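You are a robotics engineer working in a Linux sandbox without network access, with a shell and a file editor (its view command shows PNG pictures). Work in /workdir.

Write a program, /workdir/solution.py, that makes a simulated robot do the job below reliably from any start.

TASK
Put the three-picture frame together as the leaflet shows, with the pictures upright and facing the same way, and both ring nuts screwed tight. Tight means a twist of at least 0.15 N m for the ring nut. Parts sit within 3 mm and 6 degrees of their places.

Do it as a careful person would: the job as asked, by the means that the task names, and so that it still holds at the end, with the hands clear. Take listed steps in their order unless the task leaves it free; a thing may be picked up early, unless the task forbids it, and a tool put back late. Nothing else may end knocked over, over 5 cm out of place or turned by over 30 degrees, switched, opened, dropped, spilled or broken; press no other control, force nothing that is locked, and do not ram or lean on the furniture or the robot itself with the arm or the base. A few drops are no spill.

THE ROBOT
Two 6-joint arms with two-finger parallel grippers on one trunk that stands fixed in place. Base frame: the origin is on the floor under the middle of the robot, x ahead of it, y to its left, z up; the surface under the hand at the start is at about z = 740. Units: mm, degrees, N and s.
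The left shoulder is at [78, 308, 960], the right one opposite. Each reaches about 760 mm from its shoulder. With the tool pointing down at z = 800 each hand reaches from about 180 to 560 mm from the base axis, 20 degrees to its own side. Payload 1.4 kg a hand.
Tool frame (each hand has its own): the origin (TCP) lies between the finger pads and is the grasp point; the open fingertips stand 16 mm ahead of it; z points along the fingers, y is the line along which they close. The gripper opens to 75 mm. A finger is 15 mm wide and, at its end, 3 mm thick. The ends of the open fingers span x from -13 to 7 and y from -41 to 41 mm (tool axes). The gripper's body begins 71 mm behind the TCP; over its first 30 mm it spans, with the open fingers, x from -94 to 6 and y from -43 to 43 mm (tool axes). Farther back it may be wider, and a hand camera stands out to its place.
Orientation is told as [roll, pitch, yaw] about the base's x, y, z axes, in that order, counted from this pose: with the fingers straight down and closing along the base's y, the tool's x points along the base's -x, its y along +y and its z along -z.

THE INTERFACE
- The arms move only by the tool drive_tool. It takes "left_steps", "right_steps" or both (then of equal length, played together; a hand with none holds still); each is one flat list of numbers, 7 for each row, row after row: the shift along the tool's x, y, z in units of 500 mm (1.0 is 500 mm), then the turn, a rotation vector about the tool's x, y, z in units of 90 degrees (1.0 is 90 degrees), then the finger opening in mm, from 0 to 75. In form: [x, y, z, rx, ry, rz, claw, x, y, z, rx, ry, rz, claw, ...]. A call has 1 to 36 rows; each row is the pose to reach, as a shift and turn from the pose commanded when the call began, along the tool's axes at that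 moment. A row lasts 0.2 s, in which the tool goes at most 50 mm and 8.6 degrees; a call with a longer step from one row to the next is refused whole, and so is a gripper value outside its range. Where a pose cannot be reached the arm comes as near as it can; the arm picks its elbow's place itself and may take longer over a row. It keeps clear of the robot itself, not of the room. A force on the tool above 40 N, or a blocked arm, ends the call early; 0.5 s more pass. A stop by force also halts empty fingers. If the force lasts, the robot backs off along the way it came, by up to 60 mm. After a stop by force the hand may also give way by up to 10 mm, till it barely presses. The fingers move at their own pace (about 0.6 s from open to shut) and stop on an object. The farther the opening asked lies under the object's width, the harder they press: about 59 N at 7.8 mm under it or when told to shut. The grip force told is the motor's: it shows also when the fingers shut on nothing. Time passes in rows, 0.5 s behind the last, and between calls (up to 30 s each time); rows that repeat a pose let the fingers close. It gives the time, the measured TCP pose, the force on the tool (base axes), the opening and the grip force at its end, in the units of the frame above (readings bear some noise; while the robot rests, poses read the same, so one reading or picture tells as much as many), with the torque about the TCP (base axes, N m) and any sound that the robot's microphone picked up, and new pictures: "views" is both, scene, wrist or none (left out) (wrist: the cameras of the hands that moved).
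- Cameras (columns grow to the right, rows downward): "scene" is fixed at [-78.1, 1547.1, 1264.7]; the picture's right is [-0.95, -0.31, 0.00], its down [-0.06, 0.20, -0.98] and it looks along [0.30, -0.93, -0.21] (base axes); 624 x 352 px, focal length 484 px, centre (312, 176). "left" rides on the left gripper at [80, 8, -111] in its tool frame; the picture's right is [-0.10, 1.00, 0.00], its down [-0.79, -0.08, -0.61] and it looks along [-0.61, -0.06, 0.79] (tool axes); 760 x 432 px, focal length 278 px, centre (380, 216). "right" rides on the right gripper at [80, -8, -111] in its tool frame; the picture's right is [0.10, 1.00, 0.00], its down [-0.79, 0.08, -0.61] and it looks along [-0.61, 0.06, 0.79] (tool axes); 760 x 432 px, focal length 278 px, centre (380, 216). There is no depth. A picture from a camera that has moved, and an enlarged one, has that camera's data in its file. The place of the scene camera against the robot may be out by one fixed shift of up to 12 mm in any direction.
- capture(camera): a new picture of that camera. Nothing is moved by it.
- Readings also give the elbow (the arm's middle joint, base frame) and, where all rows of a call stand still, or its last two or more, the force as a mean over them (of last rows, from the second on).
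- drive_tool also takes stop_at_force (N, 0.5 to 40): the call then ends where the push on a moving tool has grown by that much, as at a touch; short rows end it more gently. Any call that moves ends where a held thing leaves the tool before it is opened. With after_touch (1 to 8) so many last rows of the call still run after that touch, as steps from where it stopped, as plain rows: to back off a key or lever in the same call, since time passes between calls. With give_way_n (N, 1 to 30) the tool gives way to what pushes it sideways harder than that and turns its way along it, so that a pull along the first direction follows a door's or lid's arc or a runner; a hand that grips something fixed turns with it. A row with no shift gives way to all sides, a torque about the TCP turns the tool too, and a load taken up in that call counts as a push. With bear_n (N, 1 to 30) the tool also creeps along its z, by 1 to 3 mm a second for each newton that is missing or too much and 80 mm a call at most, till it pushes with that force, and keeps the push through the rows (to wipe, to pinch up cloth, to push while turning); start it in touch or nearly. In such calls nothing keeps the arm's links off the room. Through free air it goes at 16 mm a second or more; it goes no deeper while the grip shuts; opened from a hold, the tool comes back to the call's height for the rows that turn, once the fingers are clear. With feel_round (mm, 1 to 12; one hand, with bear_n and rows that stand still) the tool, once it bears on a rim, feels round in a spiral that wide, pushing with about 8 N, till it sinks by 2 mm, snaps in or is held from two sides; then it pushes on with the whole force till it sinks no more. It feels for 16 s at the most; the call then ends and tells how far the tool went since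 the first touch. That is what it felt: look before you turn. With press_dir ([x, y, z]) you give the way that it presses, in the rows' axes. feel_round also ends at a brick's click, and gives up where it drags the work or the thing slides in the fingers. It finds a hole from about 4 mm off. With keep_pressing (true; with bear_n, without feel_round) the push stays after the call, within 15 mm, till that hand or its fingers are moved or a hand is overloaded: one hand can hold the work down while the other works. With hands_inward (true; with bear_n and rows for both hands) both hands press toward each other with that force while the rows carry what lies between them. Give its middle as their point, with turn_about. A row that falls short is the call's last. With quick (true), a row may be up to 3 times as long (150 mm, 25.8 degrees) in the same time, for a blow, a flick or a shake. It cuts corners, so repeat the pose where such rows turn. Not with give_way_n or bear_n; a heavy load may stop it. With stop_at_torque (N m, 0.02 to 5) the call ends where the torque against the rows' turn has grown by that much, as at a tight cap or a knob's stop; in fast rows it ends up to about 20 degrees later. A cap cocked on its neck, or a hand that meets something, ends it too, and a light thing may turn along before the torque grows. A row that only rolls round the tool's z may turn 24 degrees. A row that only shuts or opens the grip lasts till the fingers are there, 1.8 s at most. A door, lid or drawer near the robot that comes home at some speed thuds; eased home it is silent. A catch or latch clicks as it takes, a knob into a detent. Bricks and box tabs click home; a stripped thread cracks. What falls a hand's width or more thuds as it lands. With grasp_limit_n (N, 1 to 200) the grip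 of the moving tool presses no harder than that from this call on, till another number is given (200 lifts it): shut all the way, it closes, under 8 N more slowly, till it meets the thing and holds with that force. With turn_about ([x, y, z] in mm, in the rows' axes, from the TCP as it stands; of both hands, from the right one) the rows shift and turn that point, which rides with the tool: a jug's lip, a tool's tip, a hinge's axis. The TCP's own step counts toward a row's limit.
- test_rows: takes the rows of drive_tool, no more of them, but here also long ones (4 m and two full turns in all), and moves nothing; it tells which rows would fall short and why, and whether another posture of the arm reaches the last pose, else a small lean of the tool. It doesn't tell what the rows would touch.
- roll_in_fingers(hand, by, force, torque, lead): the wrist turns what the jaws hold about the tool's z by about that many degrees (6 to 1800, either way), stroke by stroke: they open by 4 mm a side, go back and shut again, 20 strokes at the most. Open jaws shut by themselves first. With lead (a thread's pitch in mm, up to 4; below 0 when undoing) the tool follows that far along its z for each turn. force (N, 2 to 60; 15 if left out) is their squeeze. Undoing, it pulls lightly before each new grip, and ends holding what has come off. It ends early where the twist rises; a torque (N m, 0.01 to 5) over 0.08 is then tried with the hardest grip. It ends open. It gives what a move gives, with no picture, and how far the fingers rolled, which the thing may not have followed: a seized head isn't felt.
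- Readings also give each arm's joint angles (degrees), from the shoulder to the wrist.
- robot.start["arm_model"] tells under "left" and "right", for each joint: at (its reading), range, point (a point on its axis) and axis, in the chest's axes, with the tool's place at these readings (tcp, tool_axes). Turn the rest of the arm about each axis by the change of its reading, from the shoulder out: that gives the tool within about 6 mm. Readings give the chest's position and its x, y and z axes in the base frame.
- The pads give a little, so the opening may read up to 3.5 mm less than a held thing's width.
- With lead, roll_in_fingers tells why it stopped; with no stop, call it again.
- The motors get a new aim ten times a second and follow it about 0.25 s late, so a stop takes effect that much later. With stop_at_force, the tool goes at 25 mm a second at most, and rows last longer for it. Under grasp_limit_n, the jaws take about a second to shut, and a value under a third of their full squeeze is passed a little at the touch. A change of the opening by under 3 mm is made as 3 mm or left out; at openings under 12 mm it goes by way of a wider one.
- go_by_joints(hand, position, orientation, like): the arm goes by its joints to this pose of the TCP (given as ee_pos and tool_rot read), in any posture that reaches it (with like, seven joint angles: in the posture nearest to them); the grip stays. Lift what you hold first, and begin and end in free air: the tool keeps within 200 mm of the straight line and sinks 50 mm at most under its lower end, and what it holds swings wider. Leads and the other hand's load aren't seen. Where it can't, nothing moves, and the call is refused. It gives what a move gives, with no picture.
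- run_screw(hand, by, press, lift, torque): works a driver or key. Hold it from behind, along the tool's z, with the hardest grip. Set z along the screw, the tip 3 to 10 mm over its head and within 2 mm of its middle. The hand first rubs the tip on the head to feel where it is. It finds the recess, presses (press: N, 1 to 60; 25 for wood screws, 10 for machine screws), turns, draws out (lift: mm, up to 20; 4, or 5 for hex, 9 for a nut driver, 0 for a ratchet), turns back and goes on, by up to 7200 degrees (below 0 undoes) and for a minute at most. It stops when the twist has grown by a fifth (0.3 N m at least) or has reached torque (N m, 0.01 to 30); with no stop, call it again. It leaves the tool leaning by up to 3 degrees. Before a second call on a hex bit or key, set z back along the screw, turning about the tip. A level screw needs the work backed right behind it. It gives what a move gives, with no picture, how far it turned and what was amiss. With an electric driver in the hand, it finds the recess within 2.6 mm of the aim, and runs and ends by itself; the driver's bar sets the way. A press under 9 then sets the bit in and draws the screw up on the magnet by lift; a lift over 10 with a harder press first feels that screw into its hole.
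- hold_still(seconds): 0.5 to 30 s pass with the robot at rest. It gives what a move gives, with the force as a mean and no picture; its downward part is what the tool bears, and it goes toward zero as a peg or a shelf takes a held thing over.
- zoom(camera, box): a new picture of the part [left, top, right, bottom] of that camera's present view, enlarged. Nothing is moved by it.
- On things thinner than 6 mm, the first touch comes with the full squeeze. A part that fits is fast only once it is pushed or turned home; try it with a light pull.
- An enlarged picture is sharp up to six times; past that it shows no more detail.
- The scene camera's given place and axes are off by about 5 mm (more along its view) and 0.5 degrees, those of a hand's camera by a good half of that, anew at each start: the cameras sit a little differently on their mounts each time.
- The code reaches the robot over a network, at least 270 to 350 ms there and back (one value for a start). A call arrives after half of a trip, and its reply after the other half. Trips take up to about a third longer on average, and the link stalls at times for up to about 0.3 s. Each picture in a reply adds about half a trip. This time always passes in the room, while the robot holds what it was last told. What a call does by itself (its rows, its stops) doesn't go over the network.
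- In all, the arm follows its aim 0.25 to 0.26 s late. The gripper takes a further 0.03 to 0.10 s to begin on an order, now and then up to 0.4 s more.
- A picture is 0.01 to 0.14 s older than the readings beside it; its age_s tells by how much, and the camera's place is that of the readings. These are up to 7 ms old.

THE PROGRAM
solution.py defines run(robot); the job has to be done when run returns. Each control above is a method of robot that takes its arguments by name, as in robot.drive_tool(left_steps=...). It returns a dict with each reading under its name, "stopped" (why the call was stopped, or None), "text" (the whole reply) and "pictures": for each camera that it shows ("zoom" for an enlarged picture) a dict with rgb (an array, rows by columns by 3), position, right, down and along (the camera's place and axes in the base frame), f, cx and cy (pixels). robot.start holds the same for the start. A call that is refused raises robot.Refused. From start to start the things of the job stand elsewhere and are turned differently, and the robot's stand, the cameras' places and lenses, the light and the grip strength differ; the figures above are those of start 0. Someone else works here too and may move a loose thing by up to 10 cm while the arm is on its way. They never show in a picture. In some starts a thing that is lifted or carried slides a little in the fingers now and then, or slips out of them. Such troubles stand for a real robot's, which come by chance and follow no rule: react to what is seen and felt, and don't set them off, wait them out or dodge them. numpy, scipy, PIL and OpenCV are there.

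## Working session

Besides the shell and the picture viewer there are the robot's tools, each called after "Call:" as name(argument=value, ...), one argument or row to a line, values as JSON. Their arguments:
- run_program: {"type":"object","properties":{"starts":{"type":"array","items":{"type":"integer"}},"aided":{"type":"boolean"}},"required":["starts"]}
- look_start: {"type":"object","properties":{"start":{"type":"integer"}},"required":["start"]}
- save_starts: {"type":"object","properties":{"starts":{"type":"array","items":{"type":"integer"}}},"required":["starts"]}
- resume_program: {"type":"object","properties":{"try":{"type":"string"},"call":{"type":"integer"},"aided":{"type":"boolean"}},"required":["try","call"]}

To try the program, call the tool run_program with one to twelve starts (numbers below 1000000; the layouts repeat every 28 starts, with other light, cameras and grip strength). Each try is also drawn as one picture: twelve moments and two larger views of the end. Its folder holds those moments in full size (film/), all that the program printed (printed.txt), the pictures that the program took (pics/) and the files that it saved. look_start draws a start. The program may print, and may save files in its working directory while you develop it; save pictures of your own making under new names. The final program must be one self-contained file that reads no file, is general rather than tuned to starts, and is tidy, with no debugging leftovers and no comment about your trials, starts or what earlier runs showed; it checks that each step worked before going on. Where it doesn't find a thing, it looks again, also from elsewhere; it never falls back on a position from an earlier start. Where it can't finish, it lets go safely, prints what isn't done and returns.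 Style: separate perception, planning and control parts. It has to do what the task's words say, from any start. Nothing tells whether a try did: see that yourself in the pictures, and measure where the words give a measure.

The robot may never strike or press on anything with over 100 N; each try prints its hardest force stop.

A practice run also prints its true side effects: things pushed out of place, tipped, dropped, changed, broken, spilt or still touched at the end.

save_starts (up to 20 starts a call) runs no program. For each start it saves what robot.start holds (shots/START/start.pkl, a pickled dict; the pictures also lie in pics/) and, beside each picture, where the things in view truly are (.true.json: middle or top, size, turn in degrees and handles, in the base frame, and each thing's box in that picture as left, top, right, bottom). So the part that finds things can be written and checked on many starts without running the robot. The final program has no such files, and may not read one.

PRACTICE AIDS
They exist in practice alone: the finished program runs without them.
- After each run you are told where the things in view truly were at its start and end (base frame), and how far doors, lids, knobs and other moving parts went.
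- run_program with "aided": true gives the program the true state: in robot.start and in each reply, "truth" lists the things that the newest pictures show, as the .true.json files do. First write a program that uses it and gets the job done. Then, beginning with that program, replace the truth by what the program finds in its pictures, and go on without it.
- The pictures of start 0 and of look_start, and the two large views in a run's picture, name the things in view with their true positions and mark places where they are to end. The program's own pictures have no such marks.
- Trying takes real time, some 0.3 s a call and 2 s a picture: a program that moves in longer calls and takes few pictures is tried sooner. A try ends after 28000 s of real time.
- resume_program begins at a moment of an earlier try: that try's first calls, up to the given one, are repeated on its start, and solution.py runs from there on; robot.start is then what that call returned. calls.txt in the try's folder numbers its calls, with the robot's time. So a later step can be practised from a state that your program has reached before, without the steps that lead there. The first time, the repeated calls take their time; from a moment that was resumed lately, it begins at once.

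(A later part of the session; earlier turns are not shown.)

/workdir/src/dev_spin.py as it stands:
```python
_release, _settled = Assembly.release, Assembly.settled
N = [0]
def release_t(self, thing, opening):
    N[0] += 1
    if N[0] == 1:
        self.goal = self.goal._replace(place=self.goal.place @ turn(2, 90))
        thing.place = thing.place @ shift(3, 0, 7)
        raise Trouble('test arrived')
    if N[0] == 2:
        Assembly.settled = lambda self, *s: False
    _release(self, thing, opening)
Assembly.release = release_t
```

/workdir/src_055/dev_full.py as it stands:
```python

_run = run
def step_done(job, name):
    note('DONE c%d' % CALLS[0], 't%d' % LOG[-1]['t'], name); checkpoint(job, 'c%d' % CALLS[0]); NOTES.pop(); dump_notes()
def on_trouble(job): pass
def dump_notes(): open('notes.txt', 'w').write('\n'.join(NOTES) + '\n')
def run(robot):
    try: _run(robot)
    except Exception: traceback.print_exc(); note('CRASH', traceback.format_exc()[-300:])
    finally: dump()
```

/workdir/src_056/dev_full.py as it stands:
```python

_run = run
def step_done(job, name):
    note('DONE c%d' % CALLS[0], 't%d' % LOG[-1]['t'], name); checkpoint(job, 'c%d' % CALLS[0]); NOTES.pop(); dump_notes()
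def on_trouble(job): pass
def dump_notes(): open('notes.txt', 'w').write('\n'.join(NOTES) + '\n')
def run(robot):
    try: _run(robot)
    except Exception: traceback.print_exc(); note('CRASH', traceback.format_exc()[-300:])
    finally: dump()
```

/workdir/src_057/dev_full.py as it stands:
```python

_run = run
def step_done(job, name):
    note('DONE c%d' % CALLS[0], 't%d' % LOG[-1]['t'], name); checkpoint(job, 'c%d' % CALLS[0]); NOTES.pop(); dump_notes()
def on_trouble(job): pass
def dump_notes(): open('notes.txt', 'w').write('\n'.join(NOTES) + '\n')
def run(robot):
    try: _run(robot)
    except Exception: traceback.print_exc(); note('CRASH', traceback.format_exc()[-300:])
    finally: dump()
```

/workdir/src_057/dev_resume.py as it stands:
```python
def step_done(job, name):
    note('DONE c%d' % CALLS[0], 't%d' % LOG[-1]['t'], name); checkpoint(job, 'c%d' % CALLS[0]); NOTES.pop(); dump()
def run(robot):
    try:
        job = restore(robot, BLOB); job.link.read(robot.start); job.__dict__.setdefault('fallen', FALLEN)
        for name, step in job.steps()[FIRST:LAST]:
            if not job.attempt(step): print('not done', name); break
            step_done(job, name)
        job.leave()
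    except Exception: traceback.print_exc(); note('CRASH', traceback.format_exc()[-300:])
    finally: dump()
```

```bash
cd /workdir && sed -i '1i Goal.__new__.__defaults__ = (None,)' src/dev_resume.py && cat src/dev_blob.py | cut -c1-100 && ./mk.sh src/dev_truth.py src/dev_blob.py src/dev_spin.py src/dev_resume.py && cat src/p85_survey.py src/p80_skills.py
```

```text
BLOB = 'eNrsvGc81+/7/2+XkWxC9qjIyqbXYctINhHZlL1HyM4KGYXsZCUZDavXQbIqGYmmlUJJCpHWv9/v++v9/1/4336f2+fa
FIRST, LAST = 9, 13
# ======================================================================================================================
# Control: taking stock of the table
# ======================================================================================================================

class Surveyor(Worker):
    """Looks over the table, from one outlook after another, till all things of the job are on the map."""
    STOCK = {FOOT: 1, LEAFLET: 1, HEAD: 1, POST: 4, CARD: 3, TRAY: 2, NUT: 2}
    # For the left hand, and mirrored for the right one: the TCP's place, its forward lean and its yaw.
    OUTLOOKS = (((330, 90, 1010, 18, -10), (300, 340, 1020, 12, 0), (350, 280, 1000, 28, 0)),
                ((420, 200, 960, 15, -20), (280, 430, 980, 25, -15), (430, 300, 960, 20, 0)),
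                ((270, 200, 990, 0, 0), (360, 20, 980, 10, -25), (300, 480, 1000, 10, 20), (400, 420, 980, 30, 10)))

    def __init__(self, robot):
        super().__init__(robot)
        self.strayed, self.bar, self.fallen = set(), 0.0, []

    def every(self, kind):
        return [thing for thing in self.world.things if thing.kind is kind]

    def missing(self):
        return [kind for kind, count in self.STOCK.items() if len(self.every(kind)) < count]

    def loose(self, kind):
        """The things of a kind that are not yet part of the frame."""
        return [thing for thing in self.every(kind) if not isinstance(thing.carrier, Thing)]

    def survey(self):
        """Forgets what stands on the table, apart from the frame, and finds it anew. Poor fits and fallen parts are
        taken only after the first outlooks have shown nothing better."""
        for hand in self.hands:
            self.park(hand)
        for thing in list(self.world.things):
            if thing.carrier is None and thing.kind not in (FOOT, HOLDER):
                self.world.remove(thing)
        self.shunned, self.strayed = self.shunned[-6:], set(self.hands)
        for outlooks, self.bar, self.fallen in zip(self.OUTLOOKS, (0.75, 0.7, 0.0), ([], FALLEN, FALLEN)):
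            for hand in self.hands:
                for x, y, z, lean, yaw in outlooks:
                    if self.missing() or outlooks is self.OUTLOOKS[0]:
                        side = -SENSE[hand.side]
                        tool = shift(x, side * y, z) @ turn(2, side * yaw) @ turn(1, -lean) @ FINGERS_DOWN
                        self.go(hand, joints_for(hand.side, tool))
                        self.scan(hand)
                self.park(hand)
        self.strayed.clear()
        for thing in self.loose(POST) + self.loose(CARD) + self.loose(HEAD):
            if tilt_of(thing.pose) < 45:
                self.world.rests(thing, (0, 0, 0), self.floor_under(thing), 0.5)

    def floor_under(self, thing):
        on_trays = [apply(inv(tray.pose), thing.pose[:3, 3]) for tray in self.every(TRAY)]
        return TABLE + 5 * any(np.all(np.abs(point[:2]) < (160, 100)) for point in on_trays)

    def inspect(self, thing):
        """Finds a small thing anew from close by, along with what is around it."""
        point = apply(thing.pose, thing.kind.middle)
        hand = self.left if point[1] > 0 else self.right
        self.park(self.other(hand))
        self.world.remove(thing)
        known = self.loose(thing.kind)
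        for wanted in ((0.5, 0, -1), (0.4, 0.7, -1), (0.4, -0.7, -1)):
            self.go(hand, self.planner.viewpoint(hand, point, 260, wanted, 50))
            self.scan(hand)
            if self.loose(thing.kind) != known:
                return self.loose(thing.kind)[-1]
        raise Trouble(f"the {thing.kind.name} is not where it was")

    def scan(self, hand):
        """Checks the large things that are known in the hand's whole picture, and looks for the missing ones.
        The foot rail comes first, since all else is placed against it."""
        shot = self.eyes[hand].shoot()
        overview = Overview(shot, hand.camera)
        if hand in self.strayed:
            if not (self.orient(hand, overview) if self.every(FOOT) else self.seek(hand, overview, CLUES[FOOT])):
                return
            self.strayed.remove(hand)
        for thing in self.every(FOOT) + self.every(HEAD) + self.loose(POST) + self.every(TRAY) + self.every(LEAFLET):
            if np.linalg.norm(thing.pose[:3, 3] - hand.camera[:3, 3]) < Overview.RANGE:
                self.eyes[hand].fit(shot, thing)
        for clue in [*CLUES.values(), *self.fallen]:
            self.seek(hand, overview, clue)

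    def orient(self, hand, overview):
        """Ties a hand to the frame, though either of them may be far from where the map has it, and though the frame
        may have tipped in its holder."""
        foot, clue, memory = self.every(FOOT)[0], CLUES[FOOT], self.world.memory()
        parts = [thing for kind in (HEAD, FOOT, POST) for thing in self.every(kind) if foot in (thing, thing.carrier)]

        def trial(ground, lean):
            self.world.recall(memory)
            if lean:
                tipped = shift(z=0.3 * abs(lean) - 20) @ turn(1, lean) @ shift(z=20)
                self.world.put(foot, tipped, spread(1.5, 0.5, 1, 0.3, 2.5, 0.3), foot.carrier)
            if ground is not None:
                if foot.carrier:
                    self.world.loosen(foot.carrier, spread(60, 60, 0, 0, 0, 15))
                self.world.glimpsed(foot, hand, ground @ clue.rests[0], 1.3 * clue.step, clue.spin)
            fits = [self.eyes[hand].fit(overview.shot, part) for part in parts]
            note('ORIENT', hand.side, ground is not None and ground[:2, 3], lean, *['%.2f/%d' % (fit.support, fit.pieces) for fit in fits], 'tilt %.1f' % tilt_of(foot.place))
            share = sum(fit.support * fit.pieces for fit in fits) / (sum(fit.pieces for fit in fits) + 4)
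            return share * any(fit.found for fit in fits) - 0.05 * (ground is not None or lean != 0)

        guesses = [(None, lean) for lean in ((0, -5, 5, -10, 10) if parts[0].kind is HEAD else (0,))]
        grounds, scores = [], [trial(*guess) for guess in guesses]
        while len(grounds) < 3 and max(scores) < 0.72:
            self.world.recall(memory)
            ground = overview.guess(clue, hand.camera, self.world.blockers(hand)[:2], grounds)
            if ground is None:
                break
            grounds.append(ground)
            guesses.append((ground, 0))
            scores.append(trial(ground, 0))
        self.world.recall(memory)
        return max(scores) > 0.6 and trial(*guesses[np.argmax(scores)]) > 0.6

    def seek(self, hand, overview, clue):
        """Looks closely at the likely places for things of a kind; tells whether all of them are known then."""
        tried = []
        while clue.kind in self.missing() and len(tried) < 8:
            ground = self.guess(hand, overview, clue, tried)
            if ground is None:
                break
            tried.append(ground)
            self.discover(hand, clue, ground)
        return clue.kind not in self.missing()

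    def guess(self, hand, overview, clue, tried):
        """The likeliest place for a thing that is neither tried nor taken by a known thing."""
        back, base = inv(hand.camera), next(iter(self.every(clue.base)), None)
        if base:
            known = self.every(clue.kind)
        else:
            known = [thing for thing in self.world.things
                     if thing.kind not in (TRAY, PEG) and (clue.kind is NUT or thing.carrier not in self.every(TRAY))]
        blockers = self.world.blockers(hand)[:2] + [(back @ thing.pose, thing.kind.bounds, 3.0) for thing in known]
        taken = tried + [thing.pose for thing in self.every(TRAY) if clue.kind is TRAY]
        return overview.guess(clue, hand.camera, blockers, taken, base)

    def suppose(self, hand, clue, ground, rest):
        """Puts a thing on the map as it was glimpsed, with the holder, collar or stand that it comes in."""
        doubt = spread(1000, 1000, clue.give, clue.sway, clue.sway, 300)
        thing = self.world.add(clue.kind, ground @ rest, recast(doubt, inv(rest)))
        self.world.glimpsed(thing, hand, thing.pose, 1.3 * clue.step, clue.spin)
        if clue.kind in SUPPORTS and tilt_of(rest) < 45:
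            self.world.add(SUPPORTS[clue.kind], np.eye(4), 1e-4 * np.eye(6), thing)
        return thing

    def claim(self, nut):
        """A nut that is found at the tip of a rod is part of the frame."""
        for foot, y in itertools.product(self.every(FOOT), (-ROD, ROD)):
            perch = shift(0, y, THREAD_START)
            place = inv(foot.pose @ perch) @ nut.pose
            if np.hypot(*place[:2, 3]) < 8 and abs(place[2, 3]) < 12 and tilt_of(place) < 15:
                self.world.put(nut, perch @ turn(2, yaw_of(place)), spread(0.2, 0.2, 1, 2, 2, 10), foot)

    def discover(self, hand, clue, ground):
        """Looks closely at a place where a thing may be, and puts the thing on the map if its outline is there.
        Tells whether it did."""
        eye, kind, fits = self.eyes[hand], clue.kind, []
        shot = eye.shoot([apply(ground @ rest, corners_of(box)) for rest in clue.rests for box in kind.bounds])
        for rest in clue.rests:
            thing = self.suppose(hand, clue, ground, rest)
            fits.append(eye.trial(shot, thing))
            self.world.remove(thing)
        best = np.argmax([fit.found * fit.support * fit.pieces / (fit.pieces + 10) for fit in fits])
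        fit, rest = fits[best], clue.rests[best]
        note_discovery(hand, kind, shot, ground, fit, fits, hand.camera @ fit.seen @ inv(rest), self.world.blockers(hand))
        partly_there = 0.45 < max(fit.support for fit in fits) and fit.support < LEANING.support
        if clue is CLUES[NUT] and partly_there and self.discover(hand, LEANING, ground):
            return True
        if not fit.found or fit.support <= max(clue.support, self.bar) or fit.pieces < clue.pieces:
            return False
        turned = yaw_of(inv(ground) @ hand.camera @ fit.seen @ inv(rest))
        thing = self.suppose(hand, clue, ground @ turn(2, turned), rest)
        self.world.saw(thing, hand, fit, kind.shape.error)
        if kind is NUT:
            self.claim(thing)
        if kind is CARD:
            thing.hue = art_hue(shot, fit.seen)
        if kind is TRAY:
            for fixture, place in LEFT_FIXTURES if thing.pose[1, 3] > 0 else RIGHT_FIXTURES:
                self.world.add(fixture, turn(2, 180 * (thing.pose[0, 0] < 0)) @ place, 1e-4 * np.eye(6), thing)
        return True


# ======================================================================================================================
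# Control: skills
# ======================================================================================================================

Lookout = namedtuple("Lookout", "hand joints")
SHUT = 1.5
# Where one try after another is aimed, in units of the tolerance, in case the pictures mislead a little.
DITHER = 1.3 * np.array([(0, 0), (0, 0), (0, 0), (1, 0), (-1, 0), (0, 1), (0, -1), (0, 0)])


def sparing_step(J, miss):
    """The step that mends most of a miss with the fewest joints, since each joint that moves adds its own error."""
    count = J.shape[1]
    masks = lattice(*[(0, 1)] * count)[1:]
    steps = np.array([-np.linalg.solve((J * mask).T @ (J * mask) + 0.05 * np.eye(count), (J * mask).T @ miss)
                      for mask in masks])
    return np.clip(steps[np.argmin(np.linalg.norm(miss + steps @ J.T, axis=1) + 0.3 * masks.sum(1))], -3, 3)


class Worker:
    """Looks at things, takes them, carries them and lowers them into places."""

    def __init__(self, robot):
        self.world = Map()
        self.link, self.planner = Link(robot, self.world), Planner(self.world)
        self.left, self.right = self.hands = tuple(self.world.hands.values())
        self.arms = {hand: Arm(self.link, hand) for hand in self.hands}
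        self.eyes = {hand: Eye(self.link, hand) for hand in self.hands}
        self.move, self.home, self.taken, self.shunned = None, None, None, []

    def other(self, hand):
        return self.left if hand is self.right else self.right

    def go(self, hand, q):
        self.arms[hand].follow(self.planner.route(hand, q))

    def park(self, hand, insist=True):
        """Takes a hand out of the way. If the other hand bars that way and holds nothing, it goes first."""
        q = joints_for(hand.side, shift(260, -430 * SENSE[hand.side], 1000) @ FINGERS_DOWN)
        if np.abs(q - hand.joints).max() > 3:
            try:
                path = self.planner.route(hand, q)
            except Trouble:
                if not insist or self.planner.load(self.other(hand)):
                    raise
                self.park(self.other(hand), False)
                path = self.planner.route(hand, q)
            self.arms[hand].follow(path)

    def calibrate(self, hand):
        """Finds where the camera sits on the hand, from the fingers that it sees."""
        for opening in (30, 48):
            self.arms[hand].set_jaws(opening)
            shot = self.eyes[hand].shoot(apply(hand.pose, [(0, -opening / 2, 5), (0, opening / 2, 5)]))
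            self.eyes[hand].fit(shot, hand, finger_shape(hand.opening))

    def look(self, hand, thing, *others, frame=None, margin=10.0):
        """Fits a thing, and others with it, in the closest picture of it (or of the points `frame`) that the camera
        gives from where it is. Returns the share of its outline that is there; nought unless it was found, along
        with one of the others at least."""
        shot = self.eyes[hand].shoot(apply(thing.pose, thing.kind.balls[:, :3]) if frame is None else frame, margin)
        around = [self.eyes[hand].fit(shot, body).found for body in others]
        fit = self.eyes[hand].fit(shot, thing)
        return fit.support * (fit.found and (any(around) or not others))

    def look_from(self, lookouts, frames, thing, *others, margin=10.0):
        """The same for several frames from each lookout; a lookout without joint angles is where its hand is."""
        def way(lookout):
            return 0 if lookout.joints is None else np.abs(lookout.joints - lookout.hand.joints).max()

        found = []
        for lookout in sorted(lookouts, key=way):
            if way(lookout) > 3:
                self.go(*lookout)
            found.append(any([self.look(lookout.hand, thing, *others, frame=frame, margin=margin) for frame in frames]))
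        return found

    def approach(self, hand, thing, grip):
        """Brings the open fingers around a thing; returns by how much they miss the grip."""
        arm = self.arms[hand]

        def tool(back=0.0):
            return stance(thing) @ grip.tool @ shift(z=-back)

        self.park(self.other(hand))
        arm.set_jaws(grip.opening, 1)
        self.go(hand, hand.joints_for(tool(45)))
        self.shunned.append(tool())
        least = 0.68 if thing.kind is HEAD else 0.5     # half of a rail's outline fits any long edge
        if self.look(hand, thing, margin=15) < least:
            self.world.loosen(thing, spread([3] * 3, [3] * 3))
            if self.look(hand, thing, margin=25) < least:
                raise Trouble(f"the {thing.kind.name} is not where it was")
        room = min((grip.opening - grip.width) / 2 - 1.5, 3.0)
        for tries in range(7):
            arm.glide(tool(22), pace=8, learn=0.7)
            self.look(hand, thing)
            note('  near', offset(tool(22), hand.pose))
            if abs(offset(hand.pose, tool(22))[1]) < room + 0.08 * tries:
                break
            arm.glide(tool(40), pace=10, learn=0)
        arm.glide(shift(z=-grip.sink) @ tool(), pace=7, learn=0)
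        high = (hand.pose - tool())[2, 3]
        if 1.7 < high < 5:
            arm.dip((high + grip.sink) / (hand.pose - hand.tool_at(hand.joints + np.eye(6)[1]))[2, 3])
            note('  lower', high, (hand.pose - tool())[2, 3])
        return offset(tool(), hand.pose)

    def take(self, hand, thing, grip):
        arm, miss = self.arms[hand], self.approach(hand, thing, grip)
        if miss[2] < -4.5:
            note('take', thing.kind.name, hand.side, 'miss', miss)
            raise Trouble(f"the fingers do not get around the {thing.kind.name}")
        for rider in self.world.things:
            if rider.carrier is thing:
                self.world.hand_over(rider, None)
        self.home, self.taken = thing.pose, hand.pose
        tool = inv(thing.pose) @ stance(thing) @ grip.tool @ nudge(miss * (1, 0, 1, 0, 1, 0))
        arm.set_jaws(0, 2, grasp_limit_n=grip.squeeze)
        note('take', thing.kind.name, hand.side, 'miss', miss, 'width', hand.opening)
        widths = (RING_WIDTH, RING_THICKNESS) if grip.width == RING_WIDTH else (grip.width,)
        if not any(max(width - 5, SHUT) < hand.opening < width + 1.5 for width in widths):
            raise Trouble(f"the {thing.kind.name} is not in the fingers")
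        doubt = spread(2, 1, 2, 5, 8, 5) if thing.kind is NUT else spread(1, 0.3, 1, 0.4, 1.5, 0.4)
        self.world.put(thing, inv(tool), recast(doubt, tool), hand)
        arm.glide(shift(z=25) @ hand.pose, pace=8, learn=0)
        self.check_hold(thing)
        self.shunned.pop()

    def drag(self, nut, grips):
        """Hooks the fingertips into the ring of a lying nut that is hard to grip, and draws it into the open."""
        hand, hook, way = self.planner.best_drag(nut, grips)
        arm = self.arms[hand]
        self.park(self.other(hand))
        arm.set_jaws(0, 1)
        self.go(hand, hand.joints_for(shift(z=35) @ stance(nut) @ hook.tool))
        for height in (22, 16, -hook.sink):
            if not self.look(hand, nut, margin=15) and height > 20:
                raise Trouble("the ring nut is not where it was")
            arm.glide(shift(z=height) @ stance(nut) @ hook.tool, learn=0.7 * (height > 0))
            note('  hook', height, hand.pose[:3, 3] - (stance(nut) @ hook.tool)[:3, 3])
        arm.glide(pose(way) @ shift(z=-hook.sink) @ stance(nut) @ hook.tool, pace=4, learn=0)
        note('  dragged', way, hand.pose[:3, 3] - (stance(nut) @ hook.tool)[:3, 3])
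        self.world.put(nut, pose(way) @ nut.pose, spread([10] * 3, [30] * 3))
        arm.glide(shift(z=35) @ hand.pose, pace=8, learn=0)
        arm.set_jaws(WIDEST, 1)

    def check_hold(self, thing, *others, lookouts=(), frames=(None,)):
        """Looks at a thing in the fingers, where it may have slid. A nut may have spun, too, so that it is now held
        by the faces of its ring."""
        hand = thing.carrier
        if hand.opening < SHUT:
            raise Trouble(f"the {thing.kind.name} has slipped out of the fingers")
        if thing.kind is NUT and hand.opening < RING_THICKNESS + 1.5 and abs(thing.place[1, 0]) < 0.7:
            self.world.put(thing, thing.place @ turn(2, 90), spread(1, 4, 3, 6, 3, 5), hand)
        for slide, margin in ((spread(0.3, 0.05, 0.3, 0.1, 0.5, 0.1), 10), (spread(4, 0.3, 4, 1, 8, 1), 25)):
            self.world.loosen(thing, recast(slide, inv(thing.place)))
            found = self.look_from(lookouts or [Lookout(hand, None)], frames, thing, *others, margin=margin)
            if all(found):
                break
        if not any(found):
            raise Trouble(f"the {thing.kind.name} is not seen where it should be")

    def carry(self, thing, place):
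        self.go(thing.carrier, thing.carrier.joints_for(place @ inv(thing.place)))

    def let_go(self, thing, opening):
        hand = thing.carrier
        self.world.hand_over(thing, None)
        self.world.loosen(thing, spread([1] * 3, [1] * 3))
        self.arms[hand].set_jaws(opening, 3)
        self.arms[hand].glide(hand.pose @ shift(z=-40), pace=10, learn=0)

    def put_down(self, thing, place, opening):
        """Lowers a thing till it is stopped, and tries a little to the side where that happens too early."""
        arm = self.arms[thing.carrier]
        self.carry(thing, shift(z=20) @ place)
        for aside in 2 * DITHER[2:7]:
            if aside.any():
                arm.glide(shift(z=10) @ thing.carrier.pose, shift(*aside, 20) @ place @ inv(thing.place), learn=0)
            with suppress(Trouble):
                self.check_hold(thing)
            for depth in (5, 9, 13):
                arm.glide(shift(*aside, -depth) @ place @ inv(thing.place), pace=4, learn=0)
                note('put down', depth, thing.pose[:3, 3] - place[:3, 3])
                if thing.pose[2, 3] - place[2, 3] > 2.5 - depth:
                    break
            if thing.pose[2, 3] - place[2, 3] < 6:
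                break
        self.let_go(thing, opening)

    def put_back(self, thing, opening):
        """Lets go of a thing with the hand just where it took it, however the thing lies in the fingers."""
        hand = thing.carrier
        self.world.put(thing, inv(self.taken) @ self.home, np.eye(6), hand)
        self.carry(thing, shift(z=20) @ self.home)
        self.arms[hand].glide(self.taken, pace=4, learn=0)
        self.let_go(thing, opening)

    def fetch(self, thing, grips, goals, spots=()):
        """Gets a thing into a hand in such a way that it can be brought to one of the goals."""
        for _ in range(5):
            if thing.carrier is None:
                self.move = move = self.planner.next_move(thing, grips, goals, spots, self.shunned)
                note('move', thing.kind.name, '%.2f' % move.cost, move.hand.side, 'lean %.0f' % (180 - tilt_of(move.grip.tool)), move.grip.width, move.place[:3, 3], move.final)
                if not np.isfinite(move.cost):
                    break
                self.take(move.hand, thing, move.grip)
            if self.move.final:
                costs = [np.abs(offset(stack([goal])[0], self.move.place)).max() / 300 for goal in goals]
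                return self.move._replace(place=self.planner.easiest(thing, self.move.grip, goals, costs))
            spots = [spot for spot in spots if np.abs(offset(spot, self.move.place)).max() > 5]
            turns, grip = np.arange(-30, 31, 10), self.move.grip
            places = pose(self.move.place[:3, 3]) @ turn(2, turns) @ pose(R=self.move.place[:3, :3])
            self.put_down(thing, self.planner.easiest(thing, grip, places, np.abs(turns) / 15), grip.opening)
            self.world.loosen(thing, spread([1] * 3, [2] * 3))
            self.look(self.move.hand, thing)
        raise Trouble(f"no way was found to take the {thing.kind.name}")

    def held(self):
        """The thing that is in the fingers, if any. One that has slipped out is taken off the map."""
        thing = next((thing for thing in self.world.things if isinstance(thing.carrier, Hand)), None)
        if thing and thing.carrier.opening < SHUT:
            self.world.remove(thing)
            return None
        return thing

    def caught(self, thing):
        """Whether a held thing is still among others, so that it would drag them along."""
        return self.planner.clearance(thing.pose[None], thing.kind.balls, [thing])[0] < 0

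    def draw_clear(self, hand):
        """Takes a hand straight up, till it is clear of everything along with what it holds."""
        poses = shift(z=np.arange(0.0, 121, 10)) @ hand.pose
        poses = poses[np.minimum.accumulate(np.isfinite(hand.joints_for(poses)).all(1))]
        clear = np.flatnonzero(self.planner.room(hand, hand.joints_for(poses)) > 15) if len(poses) else []
        if len(poses) > 1 and 0 not in clear:
            self.arms[hand].glide(poses[clear[0] if len(clear) else -1], pace=8, learn=0)

    def aim(self, thing, base, place, points, look, within, height=8.0):
        """Hovers a held thing over its pose `place` on `base`, such that a dip of the shoulder brings its `points`
        `within` so many mm (along x and y) of where they are then. `look()` brings the map up to date.
        Returns the degrees of dip for each mm, and the height that the thing hovers at."""
        hand = thing.carrier
        arm, joints = self.arms[hand], [0, 1, 2, 5][:2 + len(points)]

        def misses(q):
            now, lower = (apply(inv(base.pose) @ hand.tool_at(q + dip * np.eye(6)[1]) @ thing.place, points)
                          for dip in (0, 1))
            away = now - apply(place, points)
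            aside = (away - (lower - now) * away[:, 2:] / (lower - now)[:, 2:])[:, :2]
            return np.r_[(aside / within).ravel(), (away[:, 2].min() - height) / 3], (now - lower)[:, 2].mean()

        def askew():
            now = inv(base.pose) @ thing.pose
            return np.abs(offset(place, now)[3:]).max() > 2.5 or np.ptp(apply(now, points)[:, 2]) > 6

        for trims in range(24):
            if trims == 0 or askew():
                arm.glide(*(base.pose @ shift(z=np.array([height + 10, height + 2])) @ place @ inv(thing.place)),
                          about=apply(thing.place, points).mean(0), learn=0.7)
                note('  level', offset(base.pose @ place, thing.pose)[3:], arm.centre)
            else:
                miss = misses(hand.joints)[0]
                J = np.array([misses(hand.joints + 0.1 * np.eye(6)[k])[0] - miss for k in joints]).T / 0.1
                arm.trim(np.eye(6)[joints].T @ sparing_step(J, miss))
            if trims == 0 or trims % 5 == 4 or np.abs(misses(hand.joints)[0]).max() < 1 + 0.06 * trims:
                look()
            miss, sink = misses(hand.joints)
            note('  aim', trims, miss[:-1].reshape(-1, 2).ravel() * np.tile(within, len(points)), 'h %.1f' % (height + 3 * miss[-1]), offset(base.pose @ place, thing.pose)[3:])
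            if np.abs(miss).max() < 1 + 0.06 * trims and not askew():
                return 1 / sink, height + 3 * miss[-1]
        raise Trouble(f"the {thing.kind.name} cannot be brought over its place")

    def peck(self, thing, base, place, points, look, within, depth, tries=0):
        """Aims, and dips to `depth` mm below the place. Returns the degrees of dip for each mm."""
        rate, height = self.aim(thing, base, shift(*DITHER[tries] * within) @ place, points, look, within)
        self.arms[thing.carrier].dip(rate * (height + depth))
        note('  PECK c%d' % CALLS[0], *(apply(inv(base.pose) @ thing.pose, points) - apply(place, points)))
        return rate

    def lower(self, thing, base, places, about=(0, 0, 0), pace=4.0):
        """Leads a held thing through poses on `base`, with its point `about` on straight lines."""
        tools = base.pose @ stack(places) @ inv(thing.place)
        self.arms[thing.carrier].glide(*tools, about=apply(thing.place, about), pace=pace, learn=0)
```

Call:
resume_program(
  try="059_start184",
  call=426,
  aided=true,
)

```text
start 184: the program ran to its end; ended at 1700 s after 361 calls; force stops 0; side effects: none; picture: runs/061_start184/film.png
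truly, at the start (base frame, mm): grooved post middle [343.0, 262.0, 788.0], turned -98.0 degrees; grooved post middle [330.0, 173.0, 788.0], turned -98.0 degrees; grooved post middle [412.0, 252.0, 788.0], turned -98.0 degrees; grooved post middle [399.0, 163.0, 788.0], turned -98.0 degrees; small flower picture middle [446.0, -507.0, 780.0], turned -85.0 degrees; small elephant picture middle [346.0, -516.0, 780.0], turned -85.0 degrees; small fish picture middle [545.0, -498.0, 780.0], turned -85.0 degrees; head rail middle [437.0, -409.0, 753.0], turned 5.0 degrees; ring nut middle [636.0, 195.0, 746.0], turned 2.0 degrees; ring nut middle [519.0, 127.0, 751.0], turned -53.0 degrees; small picture tray middle [442.0, -471.0, 749.0], turned -85.0 degrees; frame post tray middle [434.0, 198.0, 748.0], turned -98.0 degrees
truly, at the end (base frame, mm): grooved post middle [466.0, -8.0, 810.0], turned -90.0 degrees; grooved post middle [465.0, -170.0, 810.0], turned -90.0 degrees; grooved post middle [465.0, -89.0, 810.0], turned -90.0 degrees; grooved post middle [465.0, -251.0, 810.0], turned -90.0 degrees; small flower picture middle [465.0, -48.0, 812.0], turned -91.0 degrees; small elephant picture middle [465.0, -129.0, 812.0], turned -90.0 degrees; small fish picture middle [464.0, -210.0, 812.0], turned -90.0 degrees; head rail middle [465.0, -130.0, 856.0], turned 90.0 degrees; ring nut middle [466.0, 12.0, 882.0], turned 10.0 degrees; ring nut middle [465.0, -270.0, 883.0], turned -162.0 degrees; small picture tray middle [442.0, -471.0, 749.0], turned -85.0 degrees; frame post tray middle [434.0, 198.0, 748.0], turned -98.0 degrees; foot rail middle [465.0, -129.0, 815.0], turned -90.0 degrees; frame holder middle [465.0, -130.0, 753.0], turned -90.0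 degrees
Trouble: test arrived.
Trouble: the ring nut has not settled in its place.
```

```bash
cd /workdir && W=170 ./nt 061_start184 | grep 'TROUBLE\|CRASH\|STOP\|KEY\|ROUTE\|DONE\|^move\|^take\|arrived\|SETTLED' | cut -c1-200; W=170 ./nt 061_start184 | tail -30 | cut -c1-200
```

```text
move ring nut 1.15 left lean 75 16.00 [359.13 -134.65 751.39] False
take ring nut left miss [2.03 1.43 0.72 -0.37 -0.08 0.38] width 15.40
move ring nut 0.41 right lean 73 24.00 [462.58 -276.93 868.07] True
take ring nut right miss [0.03 -0.98 -0.53 0.09 -0.55 0.46] width 23.20
TROUBLE c471 test arrived 
arrived? 2.60 89.93
SETTLED ring nut 0.00 [0.00 0.00 0.00 0.00 0.00 0.00] ([465.0, -270.0, 887.0], 149.0, 0)
SETTLED ring nut True [0.02 -0.00 0.12 0.17 -0.05 88.88] ([465.0, -270.0, 887.0], 149.0, 0)
DONE c481 t891 putting on the right ring nut
DONE c558 t1138 running down the right ring nut
move ring nut 1.43 left lean 140 17.88 [359.14 -205.52 751.25] False
take ring nut left miss [-0.50 0.35 0.61 0.20 0.01 0.06] width 14.50
move ring nut 0.31 right lean 73 24.00 [466.69 4.34 867.96] True
take ring nut right miss [-0.40 -0.23 -1.52 -0.03 0.49 0.48] width 22.90
TROUBLE c604 the ring nut has not settled in its place 
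DONE c642 t1323 putting on the left ring nut
DONE c786 t1694 tightening the left ring nut
    twist 10.00 0.07 15.10
    twist 0.00 0.08 15.10
    twist -10.00 0.09 15.10
    twist -20.00 0.06 15.10
    twist -30.00 0.09 15.10
    twist -35.00 0.07 15.10
  nut z 86.67 slip -13 1 ([465.0, 12.0, 882.0], 179.0, 0) ([465.0, -130.0, 856.0], 90.0, 0)
    twist 10.00 0.10 14.80
    twist 0.00 0.11 14.80
    twist -10.00 0.10 14.80
    twist -20.00 0.10 14.80
    twist -30.00 0.05 14.80
    twist -35.00 0.08 14.80
  nut z 86.54 slip -1 1 ([465.0, 12.0, 882.0], 124.0, 0) ([465.0, -130.0, 856.0], 90.0, 0)
    twist 100.00 0.06 15.10
    twist 90.00 0.11 15.10
    twist 80.00 0.06 14.80
    twist 70.00 0.10 14.80
    twist 60.00 0.03 14.80
    twist 50.00 0.17 14.80
    twist 40.00 0.22 14.80
    twist 30.00 0.22 14.80
    twist 20.00 0.26 14.80
    twist 10.00 0.34 14.80
    twist 0.00 0.44 14.80
    twist -10.00 0.44 14.80
    twist -20.00 0.41 15.10
    twist -30.00 0.54 15.40
  nut z 86.31 slip 26 1 ([466.0, 12.0, 882.0], 10.0, 0) ([465.0, -130.0, 856.0], 90.0, 0)
DONE c786 t1694 tightening the left ring nut
```

```bash
cd /workdir && cp -r src src_061 && ./mk.sh src/dev_truth.py src/dev_full.py
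```

```text
(no output)
```

Call:
run_program(
  starts=[184,122,183,185,186,187,196,197,198,199],
  aided=true,
)

```text
start 184: the program ran to its end; ended at 1828 s after 875 calls; force stops 0; side effects: none; picture: runs/062_start184/film.png
truly, at the start (base frame, mm): grooved post middle [343.0, 262.0, 788.0], turned -98.0 degrees; grooved post middle [330.0, 173.0, 788.0], turned -98.0 degrees; grooved post middle [412.0, 252.0, 788.0], turned -98.0 degrees; grooved post middle [399.0, 163.0, 788.0], turned -98.0 degrees; small flower picture middle [446.0, -507.0, 780.0], turned -85.0 degrees; small elephant picture middle [346.0, -516.0, 780.0], turned -85.0 degrees; small fish picture middle [545.0, -498.0, 780.0], turned -85.0 degrees; head rail middle [437.0, -409.0, 753.0], turned 5.0 degrees; ring nut middle [636.0, 195.0, 746.0], turned 2.0 degrees; ring nut middle [519.0, 127.0, 751.0], turned -53.0 degrees; small picture tray middle [442.0, -471.0, 749.0], turned -85.0 degrees; frame post tray middle [434.0, 198.0, 748.0], turned -98.0 degrees
truly, at the end (base frame, mm): grooved post middle [465.0, -8.0, 810.0], turned -90.0 degrees; grooved post middle [465.0, -170.0, 810.0], turned -90.0 degrees; grooved post middle [465.0, -89.0, 810.0], turned -91.0 degrees; grooved post middle [465.0, -251.0, 810.0], turned -90.0 degrees; small flower picture middle [465.0, -48.0, 812.0], turned -90.0 degrees; small elephant picture middle [465.0, -129.0, 812.0], turned -90.0 degrees; small fish picture middle [464.0, -210.0, 812.0], turned -90.0 degrees; head rail middle [465.0, -130.0, 856.0], turned 90.0 degrees; ring nut middle [466.0, 12.0, 882.0], turned 24.0 degrees; ring nut middle [465.0, -270.0, 882.0], turned 45.0 degrees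; small picture tray middle [442.0, -471.0, 749.0], turned -85.0 degrees; frame post tray middle [434.0, 198.0, 748.0], turned -98.0 degrees; foot rail middle [465.0, -129.0, 815.0], turned -90.0 degrees; frame holder middle [465.0, -130.0, 753.0], turned -90.0 degrees
The frame is put together.

start 122: the program ran to its end; ended at 1818 s after 905 calls; force stops 0; side effects: none; picture: runs/062_start122/film.png
truly, at the start (base frame, mm): grooved post middle [351.0, 401.0, 788.0], turned -89.0 degrees; grooved post middle [352.0, 311.0, 788.0], turned -89.0 degrees; grooved post middle [421.0, 402.0, 788.0], turned -89.0 degrees; grooved post middle [422.0, 312.0, 788.0], turned -89.0 degrees; small flower picture middle [438.0, -348.0, 780.0], turned -87.0 degrees; small elephant picture middle [338.0, -352.0, 780.0], turned -87.0 degrees; small fish picture middle [538.0, -343.0, 780.0], turned -87.0 degrees; head rail middle [434.0, -250.0, 753.0], turned 3.0 degrees; ring nut middle [562.0, 218.0, 746.0], turned -179.0 degrees; ring nut middle [539.0, 367.0, 751.0], turned -123.0 degrees; foot rail middle [465.0, 20.0, 815.0], turned -90.0 degrees; frame holder middle [465.0, 20.0, 753.0], turned -90.0 degrees; small picture tray middle [437.0, -312.0, 749.0], turned -87.0 degrees; frame post tray middle [452.0, 353.0, 748.0], turned -89.0 degrees
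truly, at the end (base frame, mm): grooved post middle [465.0, -101.0, 810.0], turned 90.0 degrees; grooved post middle [466.0, 142.0, 810.0], turned 90.0 degrees; grooved post middle [465.0, -20.0, 810.0], turned -90.0 degrees; grooved post middle [465.0, 61.0, 810.0], turned -90.0 degrees; small flower picture middle [466.0, 101.0, 812.0], turned -90.0 degrees; small elephant picture middle [466.0, 21.0, 812.0], turned -90.0 degrees; small fish picture middle [465.0, -60.0, 812.0], turned -90.0 degrees; head rail middle [465.0, 21.0, 856.0], turned 90.0 degrees; ring nut middle [465.0, 162.0, 882.0], turned 20.0 degrees; ring nut middle [465.0, -120.0, 882.0], turned 125.0 degrees; frame post tray middle [452.0, 353.0, 748.0], turned -89.0 degrees; small picture tray middle [437.0, -312.0, 749.0], turned -87.0 degrees
Trouble: the head rail is not where it was.
The frame is put together.

start 183: the program ran to its end; ended at 1919 s after 959 calls; force stops 0; side effects: none; picture: runs/062_start183/film.png
truly, at the start (base frame, mm): grooved post middle [308.0, 389.0, 788.0], turned -92.0 degrees; grooved post middle [305.0, 299.0, 788.0], turned -92.0 degrees; grooved post middle [377.0, 387.0, 788.0], turned -92.0 degrees; grooved post middle [375.0, 297.0, 788.0], turned -92.0 degrees; small flower picture middle [405.0, -356.0, 780.0], turned -83.0 degrees; small elephant picture middle [305.0, -369.0, 780.0], turned -83.0 degrees; small fish picture middle [504.0, -344.0, 780.0], turned -83.0 degrees; head rail middle [392.0, -259.0, 753.0], turned 7.0 degrees; ring nut middle [556.0, 331.0, 752.0], turned 172.0 degrees; ring nut middle [522.0, 264.0, 751.0], turned -16.0 degrees; foot rail middle [415.0, 20.0, 815.0], turned -90.0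 degrees; frame holder middle [415.0, 20.0, 753.0], turned -90.0 degrees; frame post tray middle [406.0, 336.0, 748.0], turned -92.0 degrees; small picture tray middle [400.0, -321.0, 749.0], turned -83.0 degrees
truly, at the end (base frame, mm): grooved post middle [415.0, 61.0, 810.0], turned -90.0 degrees; grooved post middle [415.0, 142.0, 810.0], turned 90.0 degrees; grooved post middle [415.0, -101.0, 810.0], turned 90.0 degrees; grooved post middle [415.0, -20.0, 810.0], turned -90.0 degrees; small flower picture middle [416.0, 101.0, 812.0], turned -90.0 degrees; small elephant picture middle [416.0, 21.0, 812.0], turned -90.0 degrees; small fish picture middle [415.0, -60.0, 812.0], turned -90.0 degrees; head rail middle [414.0, 20.0, 856.0], turned 90.0 degrees; ring nut middle [416.0, 161.0, 882.0], turned 36.0 degrees; ring nut middle [414.0, -121.0, 882.0], turned 54.0 degrees; small picture tray middle [400.0, -321.0, 749.0], turned -83.0 degrees; frame post tray middle [406.0, 336.0, 748.0], turned -92.0 degrees
Trouble: the ring nut is not seen where it should be.
The frame is put together.

start 185: the program ran to its end; ended at 1948 s after 1032 calls; force stops 0; side effects: none; picture: runs/062_start185/film.png
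truly, at the start (base frame, mm): grooved post middle [382.0, 387.0, 788.0], turned -88.0 degrees; grooved post middle [385.0, 297.0, 788.0], turned -88.0 degrees; grooved post middle [452.0, 389.0, 788.0], turned -88.0 degrees; grooved post middle [455.0, 299.0, 788.0], turned -88.0 degrees; small flower picture middle [453.0, -395.0, 780.0], turned -87.0 degrees; small elephant picture middle [353.0, -400.0, 780.0], turned -87.0 degrees; small fish picture middle [553.0, -390.0, 780.0], turned -87.0 degrees; head rail middle [448.0, -297.0, 753.0], turned 3.0 degrees; ring nut middle [586.0, 319.0, 751.0], turned -14.0 degrees; ring nut middle [572.0, 265.0, 751.0], turned 77.0 degrees; foot rail middle [465.0, -30.0, 815.0], turned -90.0 degrees; frame holder middle [465.0, -30.0, 753.0], turned -90.0 degrees; frame post tray middle [484.0, 340.0, 748.0], turned -88.0 degrees; small picture tray middle [451.0, -359.0, 749.0], turned -87.0 degrees
truly, at the end (base frame, mm): grooved post middle [466.0, 92.0, 810.0], turned 90.0 degrees; grooved post middle [465.0, 11.0, 810.0], turned -90.0 degrees; grooved post middle [465.0, -70.0, 810.0], turned -90.0 degrees; grooved post middle [465.0, -151.0, 810.0], turned 90.0 degrees; small flower picture middle [465.0, 51.0, 812.0], turned -91.0 degrees; small elephant picture middle [465.0, -29.0, 812.0], turned -90.0 degrees; small fish picture middle [465.0, -111.0, 812.0], turned -90.0 degrees; head rail middle [465.0, -29.0, 856.0], turned 90.0 degrees; ring nut middle [466.0, 111.0, 882.0], turned 25.0 degrees; ring nut middle [464.0, -171.0, 882.0], turned -10.0 degrees; small picture tray middle [451.0, -359.0, 749.0], turned -87.0 degrees; frame post tray middle [483.0, 340.0, 748.0], turned -88.0 degrees
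Trouble: the head rail is not where it was.
The frame is put together.

start 186: the program ran to its end; ended at 1851 s after 997 calls; force stops 0; side effects: none; picture: runs/062_start186/film.png
truly, at the start (base frame, mm): grooved post middle [329.0, 282.0, 788.0], turned -94.0 degrees; grooved post middle [323.0, 193.0, 788.0], turned -94.0 degrees; grooved post middle [399.0, 277.0, 788.0], turned -94.0 degrees; grooved post middle [393.0, 188.0, 788.0], turned -94.0 degrees; small flower picture middle [442.0, -442.0, 780.0], turned -87.0 degrees; small elephant picture middle [342.0, -447.0, 780.0], turned -87.0 degrees; small fish picture middle [542.0, -437.0, 780.0], turned -87.0 degrees; head rail middle [437.0, -344.0, 753.0], turned 3.0 degrees; ring nut middle [531.0, 191.0, 751.0], turned -121.0 degrees; ring nut middle [560.0, 275.0, 751.0], turned 39.0 degrees; foot rail middle [465.0, -80.0, 815.0], turned -90.0 degrees; frame holder middle [465.0, -80.0, 753.0], turned -90.0 degrees; frame post tray middle [426.0, 225.0, 748.0], turned -94.0 degrees; small picture tray middle [440.0, -406.0, 749.0], turned -87.0 degrees
truly, at the end (base frame, mm): grooved post middle [466.0, 41.0, 810.0], turned -90.0 degrees; grooved post middle [465.0, -121.0, 810.0], turned 90.0 degrees; grooved post middle [465.0, -40.0, 810.0], turned -91.0 degrees; grooved post middle [465.0, -202.0, 810.0], turned 90.0 degrees; small flower picture middle [466.0, 1.0, 812.0], turned -90.0 degrees; small elephant picture middle [466.0, -80.0, 812.0], turned -90.0 degrees; small fish picture middle [465.0, -161.0, 812.0], turned -90.0 degrees; head rail middle [465.0, -81.0, 856.0], turned 90.0 degrees; ring nut middle [465.0, -221.0, 882.0], turned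 -135.0 degrees; ring nut middle [466.0, 61.0, 882.0], turned 23.0 degrees; small picture tray middle [440.0, -406.0, 749.0], turned -87.0 degrees; frame post tray middle [426.0, 225.0, 748.0], turned -94.0 degrees
Trouble: the fingers do not get around the ring nut.
The frame is put together.

start 187: the program ran to its end; ended at 1646 s after 919 calls; force stops 0; side effects: none; picture: runs/062_start187/film.png
truly, at the start (base frame, mm): grooved post middle [299.0, 474.0, 788.0], turned -98.0 degrees; grooved post middle [287.0, 384.0, 788.0], turned -98.0 degrees; grooved post middle [368.0, 464.0, 788.0], turned -98.0 degrees; grooved post middle [356.0, 375.0, 788.0], turned -98.0 degrees; small flower picture middle [397.0, -299.0, 780.0], turned -94.0 degrees; small elephant picture middle [298.0, -292.0, 780.0], turned -94.0 degrees; small fish picture middle [497.0, -305.0, 780.0], turned -94.0 degrees; head rail middle [404.0, -201.0, 753.0], turned -4.0 degrees; ring nut middle [509.0, 368.0, 751.0], turned 108.0 degrees; ring nut middle [474.0, 417.0, 751.0], turned 118.0 degrees; small picture tray middle [400.0, -263.0, 749.0], turned -94.0 degrees; frame post tray middle [391.0, 410.0, 748.0], turned -98.0 degrees
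truly, at the end (base frame, mm): grooved post middle [415.0, 110.0, 810.0], turned -90.0 degrees; grooved post middle [415.0, 191.0, 810.0], turned 90.0 degrees; grooved post middle [415.0, -51.0, 810.0], turned -91.0 degrees; grooved post middle [415.0, 30.0, 810.0], turned -90.0 degrees; small flower picture middle [415.0, 151.0, 812.0], turned -90.0 degrees; small elephant picture middle [415.0, 70.0, 812.0], turned -90.0 degrees; small fish picture middle [415.0, -10.0, 812.0], turned -90.0 degrees; head rail middle [415.0, 70.0, 856.0], turned 90.0 degrees; ring nut middle [416.0, 211.0, 882.0], turned 40.0 degrees; ring nut middle [414.0, -71.0, 882.0], turned -69.0 degrees; frame post tray middle [391.0, 410.0, 748.0], turned -98.0 degrees; small picture tray middle [400.0, -263.0, 749.0], turned -94.0 degrees; foot rail middle [415.0, 70.0, 815.0], turned -90.0 degrees
The frame is put together.

start 196: the program ran to its end; ended at 1727 s after 808 calls; force stops 0; side effects: none; picture: runs/062_start196/film.png
truly, at the start (base frame, mm): grooved post middle [358.0, 239.0, 788.0], turned -96.0 degrees; grooved post middle [349.0, 149.0, 788.0], turned -96.0 degrees; grooved post middle [427.0, 232.0, 788.0], turned -96.0 degrees; grooved post middle [418.0, 142.0, 788.0], turned -96.0 degrees; small flower picture middle [439.0, -479.0, 780.0], turned -92.0 degrees; small elephant picture middle [339.0, -477.0, 780.0], turned -92.0 degrees; small fish picture middle [539.0, -482.0, 780.0], turned -92.0 degrees; head rail middle [442.0, -381.0, 753.0], turned -2.0 degrees; ring nut middle [597.0, 177.0, 751.0], turned -161.0 degrees; ring nut middle [535.0, 88.0, 751.0], turned -138.0 degrees; foot rail middle [465.0, -130.0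, 815.0], turned -90.0 degrees; frame holder middle [465.0, -130.0, 753.0], turned -90.0 degrees; frame post tray middle [452.0, 179.0, 748.0], turned -96.0 degrees; small picture tray middle [440.0, -443.0, 749.0], turned -92.0 degrees
truly, at the end (base frame, mm): grooved post middle [465.0, -8.0, 810.0], turned 90.0 degrees; grooved post middle [465.0, -170.0, 810.0], turned -90.0 degrees; grooved post middle [465.0, -89.0, 810.0], turned -90.0 degrees; grooved post middle [465.0, -251.0, 810.0], turned -90.0 degrees; small flower picture middle [465.0, -49.0, 812.0], turned -90.0 degrees; small elephant picture middle [465.0, -129.0, 812.0], turned -90.0 degrees; small fish picture middle [465.0, -210.0, 812.0], turned -90.0 degrees; head rail middle [465.0, -129.0, 856.0], turned 90.0 degrees; ring nut middle [466.0, 11.0, 882.0], turned 23.0 degrees; ring nut middle [465.0, -271.0, 882.0], turned 75.0 degrees; small picture tray middle [440.0, -443.0, 749.0], turned -92.0 degrees; frame post tray middle [452.0, 179.0, 748.0], turned -96.0 degrees; foot rail middle [465.0, -129.0, 815.0], turned -90.0 degrees; frame holder middle [465.0, -130.0, 753.0], turned -90.0 degrees
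The frame is put together.

start 197: the program ran to its end; ended at 1701 s after 887 calls; force stops 0; side effects: none; picture: runs/062_start197/film.png
truly, at the start (base frame, mm): grooved post middle [360.0, 314.0, 788.0], turned -94.0 degrees; grooved post middle [355.0, 224.0, 788.0], turned -94.0 degrees; grooved post middle [430.0, 310.0, 788.0], turned -94.0 degrees; grooved post middle [424.0, 220.0, 788.0], turned -94.0 degrees; small flower picture middle [445.0, -454.0, 780.0], turned -85.0 degrees; small elephant picture middle [346.0, -462.0, 780.0], turned -85.0 degrees; small fish picture middle [545.0, -445.0, 780.0], turned -85.0 degrees; head rail middle [437.0, -356.0, 753.0], turned 5.0 degrees; ring nut middle [551.0, 104.0, 746.0], turned 113.0 degrees; ring nut middle [606.0, 214.0, 753.0], turned 155.0 degrees; foot rail middle [465.0, -80.0, 815.0], turned -90.0 degrees; frame holder middle [465.0, -80.0, 753.0], turned -90.0 degrees; small picture tray middle [442.0, -418.0, 749.0], turned -85.0 degrees; frame post tray middle [457.0, 258.0, 748.0], turned -94.0 degrees; picture frame leaflet middle [742.0, -53.0, 873.0], turned -90.0 degrees
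truly, at the end (base frame, mm): grooved post middle [466.0, 42.0, 810.0], turned -90.0 degrees; grooved post middle [465.0, -120.0, 810.0], turned 90.0 degrees; grooved post middle [466.0, -39.0, 810.0], turned -90.0 degrees; grooved post middle [465.0, -201.0, 810.0], turned 90.0 degrees; small flower picture middle [466.0, 1.0, 812.0], turned -90.0 degrees; small elephant picture middle [465.0, -79.0, 812.0], turned -90.0 degrees; small fish picture middle [465.0, -160.0, 812.0], turned -90.0 degrees; head rail middle [465.0, -80.0, 856.0], turned 90.0 degrees; ring nut middle [464.0, -221.0, 882.0], turned -44.0 degrees; ring nut middle [466.0, 61.0, 882.0], turned 22.0 degrees; small picture tray middle [442.0, -418.0, 749.0], turned -85.0 degrees; frame post tray middle [457.0, 258.0, 748.0], turned -94.0 degrees
The frame is put together.

start 198: the program ran to its end; ended at 1653 s after 824 calls; force stops 0; side effects: none; picture: runs/062_start198/film.png
truly, at the start (base frame, mm): grooved post middle [302.0, 237.0, 788.0], turned -92.0 degrees; grooved post middle [298.0, 147.0, 788.0], turned -92.0 degrees; grooved post middle [372.0, 234.0, 788.0], turned -92.0 degrees; grooved post middle [368.0, 144.0, 788.0], turned -92.0 degrees; small flower picture middle [405.0, -495.0, 780.0], turned -84.0 degrees; small elephant picture middle [306.0, -505.0, 780.0], turned -84.0 degrees; small fish picture middle [505.0, -485.0, 780.0], turned -84.0 degrees; head rail middle [396.0, -397.0, 753.0], turned 6.0 degrees; ring nut middle [493.0, 162.0, 751.0], turned -165.0 degrees; ring nut middle [527.0, 235.0, 751.0], turned 62.0 degrees; foot rail middle [415.0, -130.0, 815.0], turned -90.0 degrees; frame holder middle [415.0, -130.0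, 753.0], turned -90.0 degrees; frame post tray middle [400.0, 183.0, 748.0], turned -92.0 degrees; small picture tray middle [402.0, -459.0, 749.0], turned -84.0 degrees
truly, at the end (base frame, mm): grooved post middle [415.0, -8.0, 810.0], turned -89.0 degrees; grooved post middle [415.0, -170.0, 810.0], turned -90.0 degrees; grooved post middle [415.0, -89.0, 810.0], turned 90.0 degrees; grooved post middle [415.0, -251.0, 810.0], turned 90.0 degrees; small flower picture middle [415.0, -48.0, 812.0], turned -90.0 degrees; small elephant picture middle [415.0, -129.0, 812.0], turned -90.0 degrees; small fish picture middle [415.0, -210.0, 812.0], turned -90.0 degrees; head rail middle [415.0, -130.0, 856.0], turned 90.0 degrees; ring nut middle [414.0, -271.0, 882.0], turned -78.0 degrees; ring nut middle [416.0, 11.0, 882.0], turned -55.0 degrees; small picture tray middle [402.0, -459.0, 749.0], turned -84.0 degrees; frame post tray middle [400.0, 183.0, 748.0], turned -92.0 degrees; foot rail middle [415.0, -130.0, 815.0], turned -90.0 degrees; frame holder middle [415.0, -130.0, 753.0], turned -90.0 degrees
The frame is put together.

start 199: the program ran to its end; ended at 1933 s after 930 calls; force stops 0; side effects: none; picture: runs/062_start199/film.png
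truly, at the start (base frame, mm): grooved post middle [286.0, 301.0, 788.0], turned -75.0 degrees; grooved post middle [310.0, 214.0, 788.0], turned -75.0 degrees; grooved post middle [354.0, 319.0, 788.0], turned -75.0 degrees; grooved post middle [377.0, 232.0, 788.0], turned -75.0 degrees; small flower picture middle [378.0, -449.0, 780.0], turned -92.0 degrees; small elephant picture middle [278.0, -445.0, 780.0], turned -92.0 degrees; small fish picture middle [478.0, -452.0, 780.0], turned -92.0 degrees; head rail middle [381.0, -351.0, 753.0], turned -2.0 degrees; ring nut middle [554.0, 254.0, 754.0], turned 110.0 degrees; ring nut middle [528.0, 298.0, 751.0], turned -66.0 degrees; foot rail middle [415.0, -80.0, 815.0], turned -90.0 degrees; frame holder middle [415.0, -80.0, 753.0], turned -90.0 degrees; frame post tray middle [396.0, 278.0, 748.0], turned -75.0 degrees; small picture tray middle [379.0, -413.0, 749.0], turned -92.0 degrees
truly, at the end (base frame, mm): grooved post middle [415.0, 42.0, 810.0], turned -89.0 degrees; grooved post middle [415.0, -120.0, 810.0], turned 90.0 degrees; grooved post middle [415.0, -39.0, 810.0], turned -90.0 degrees; grooved post middle [415.0, -201.0, 810.0], turned 90.0 degrees; small flower picture middle [415.0, 1.0, 812.0], turned -90.0 degrees; small elephant picture middle [415.0, -79.0, 812.0], turned -90.0 degrees; small fish picture middle [415.0, -160.0, 812.0], turned -90.0 degrees; head rail middle [415.0, -79.0, 856.0], turned 90.0 degrees; ring nut middle [415.0, -220.0, 882.0], turned -50.0 degrees; ring nut middle [415.0, 62.0, 882.0], turned 35.0 degrees; small picture tray middle [379.0, -413.0, 749.0], turned -92.0 degrees; frame post tray middle [396.0, 278.0, 748.0], turned -75.0 degrees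; foot rail middle [415.0, -79.0, 815.0], turned -90.0 degrees
Trouble: the head rail is not where it was.
The frame is put together.
```

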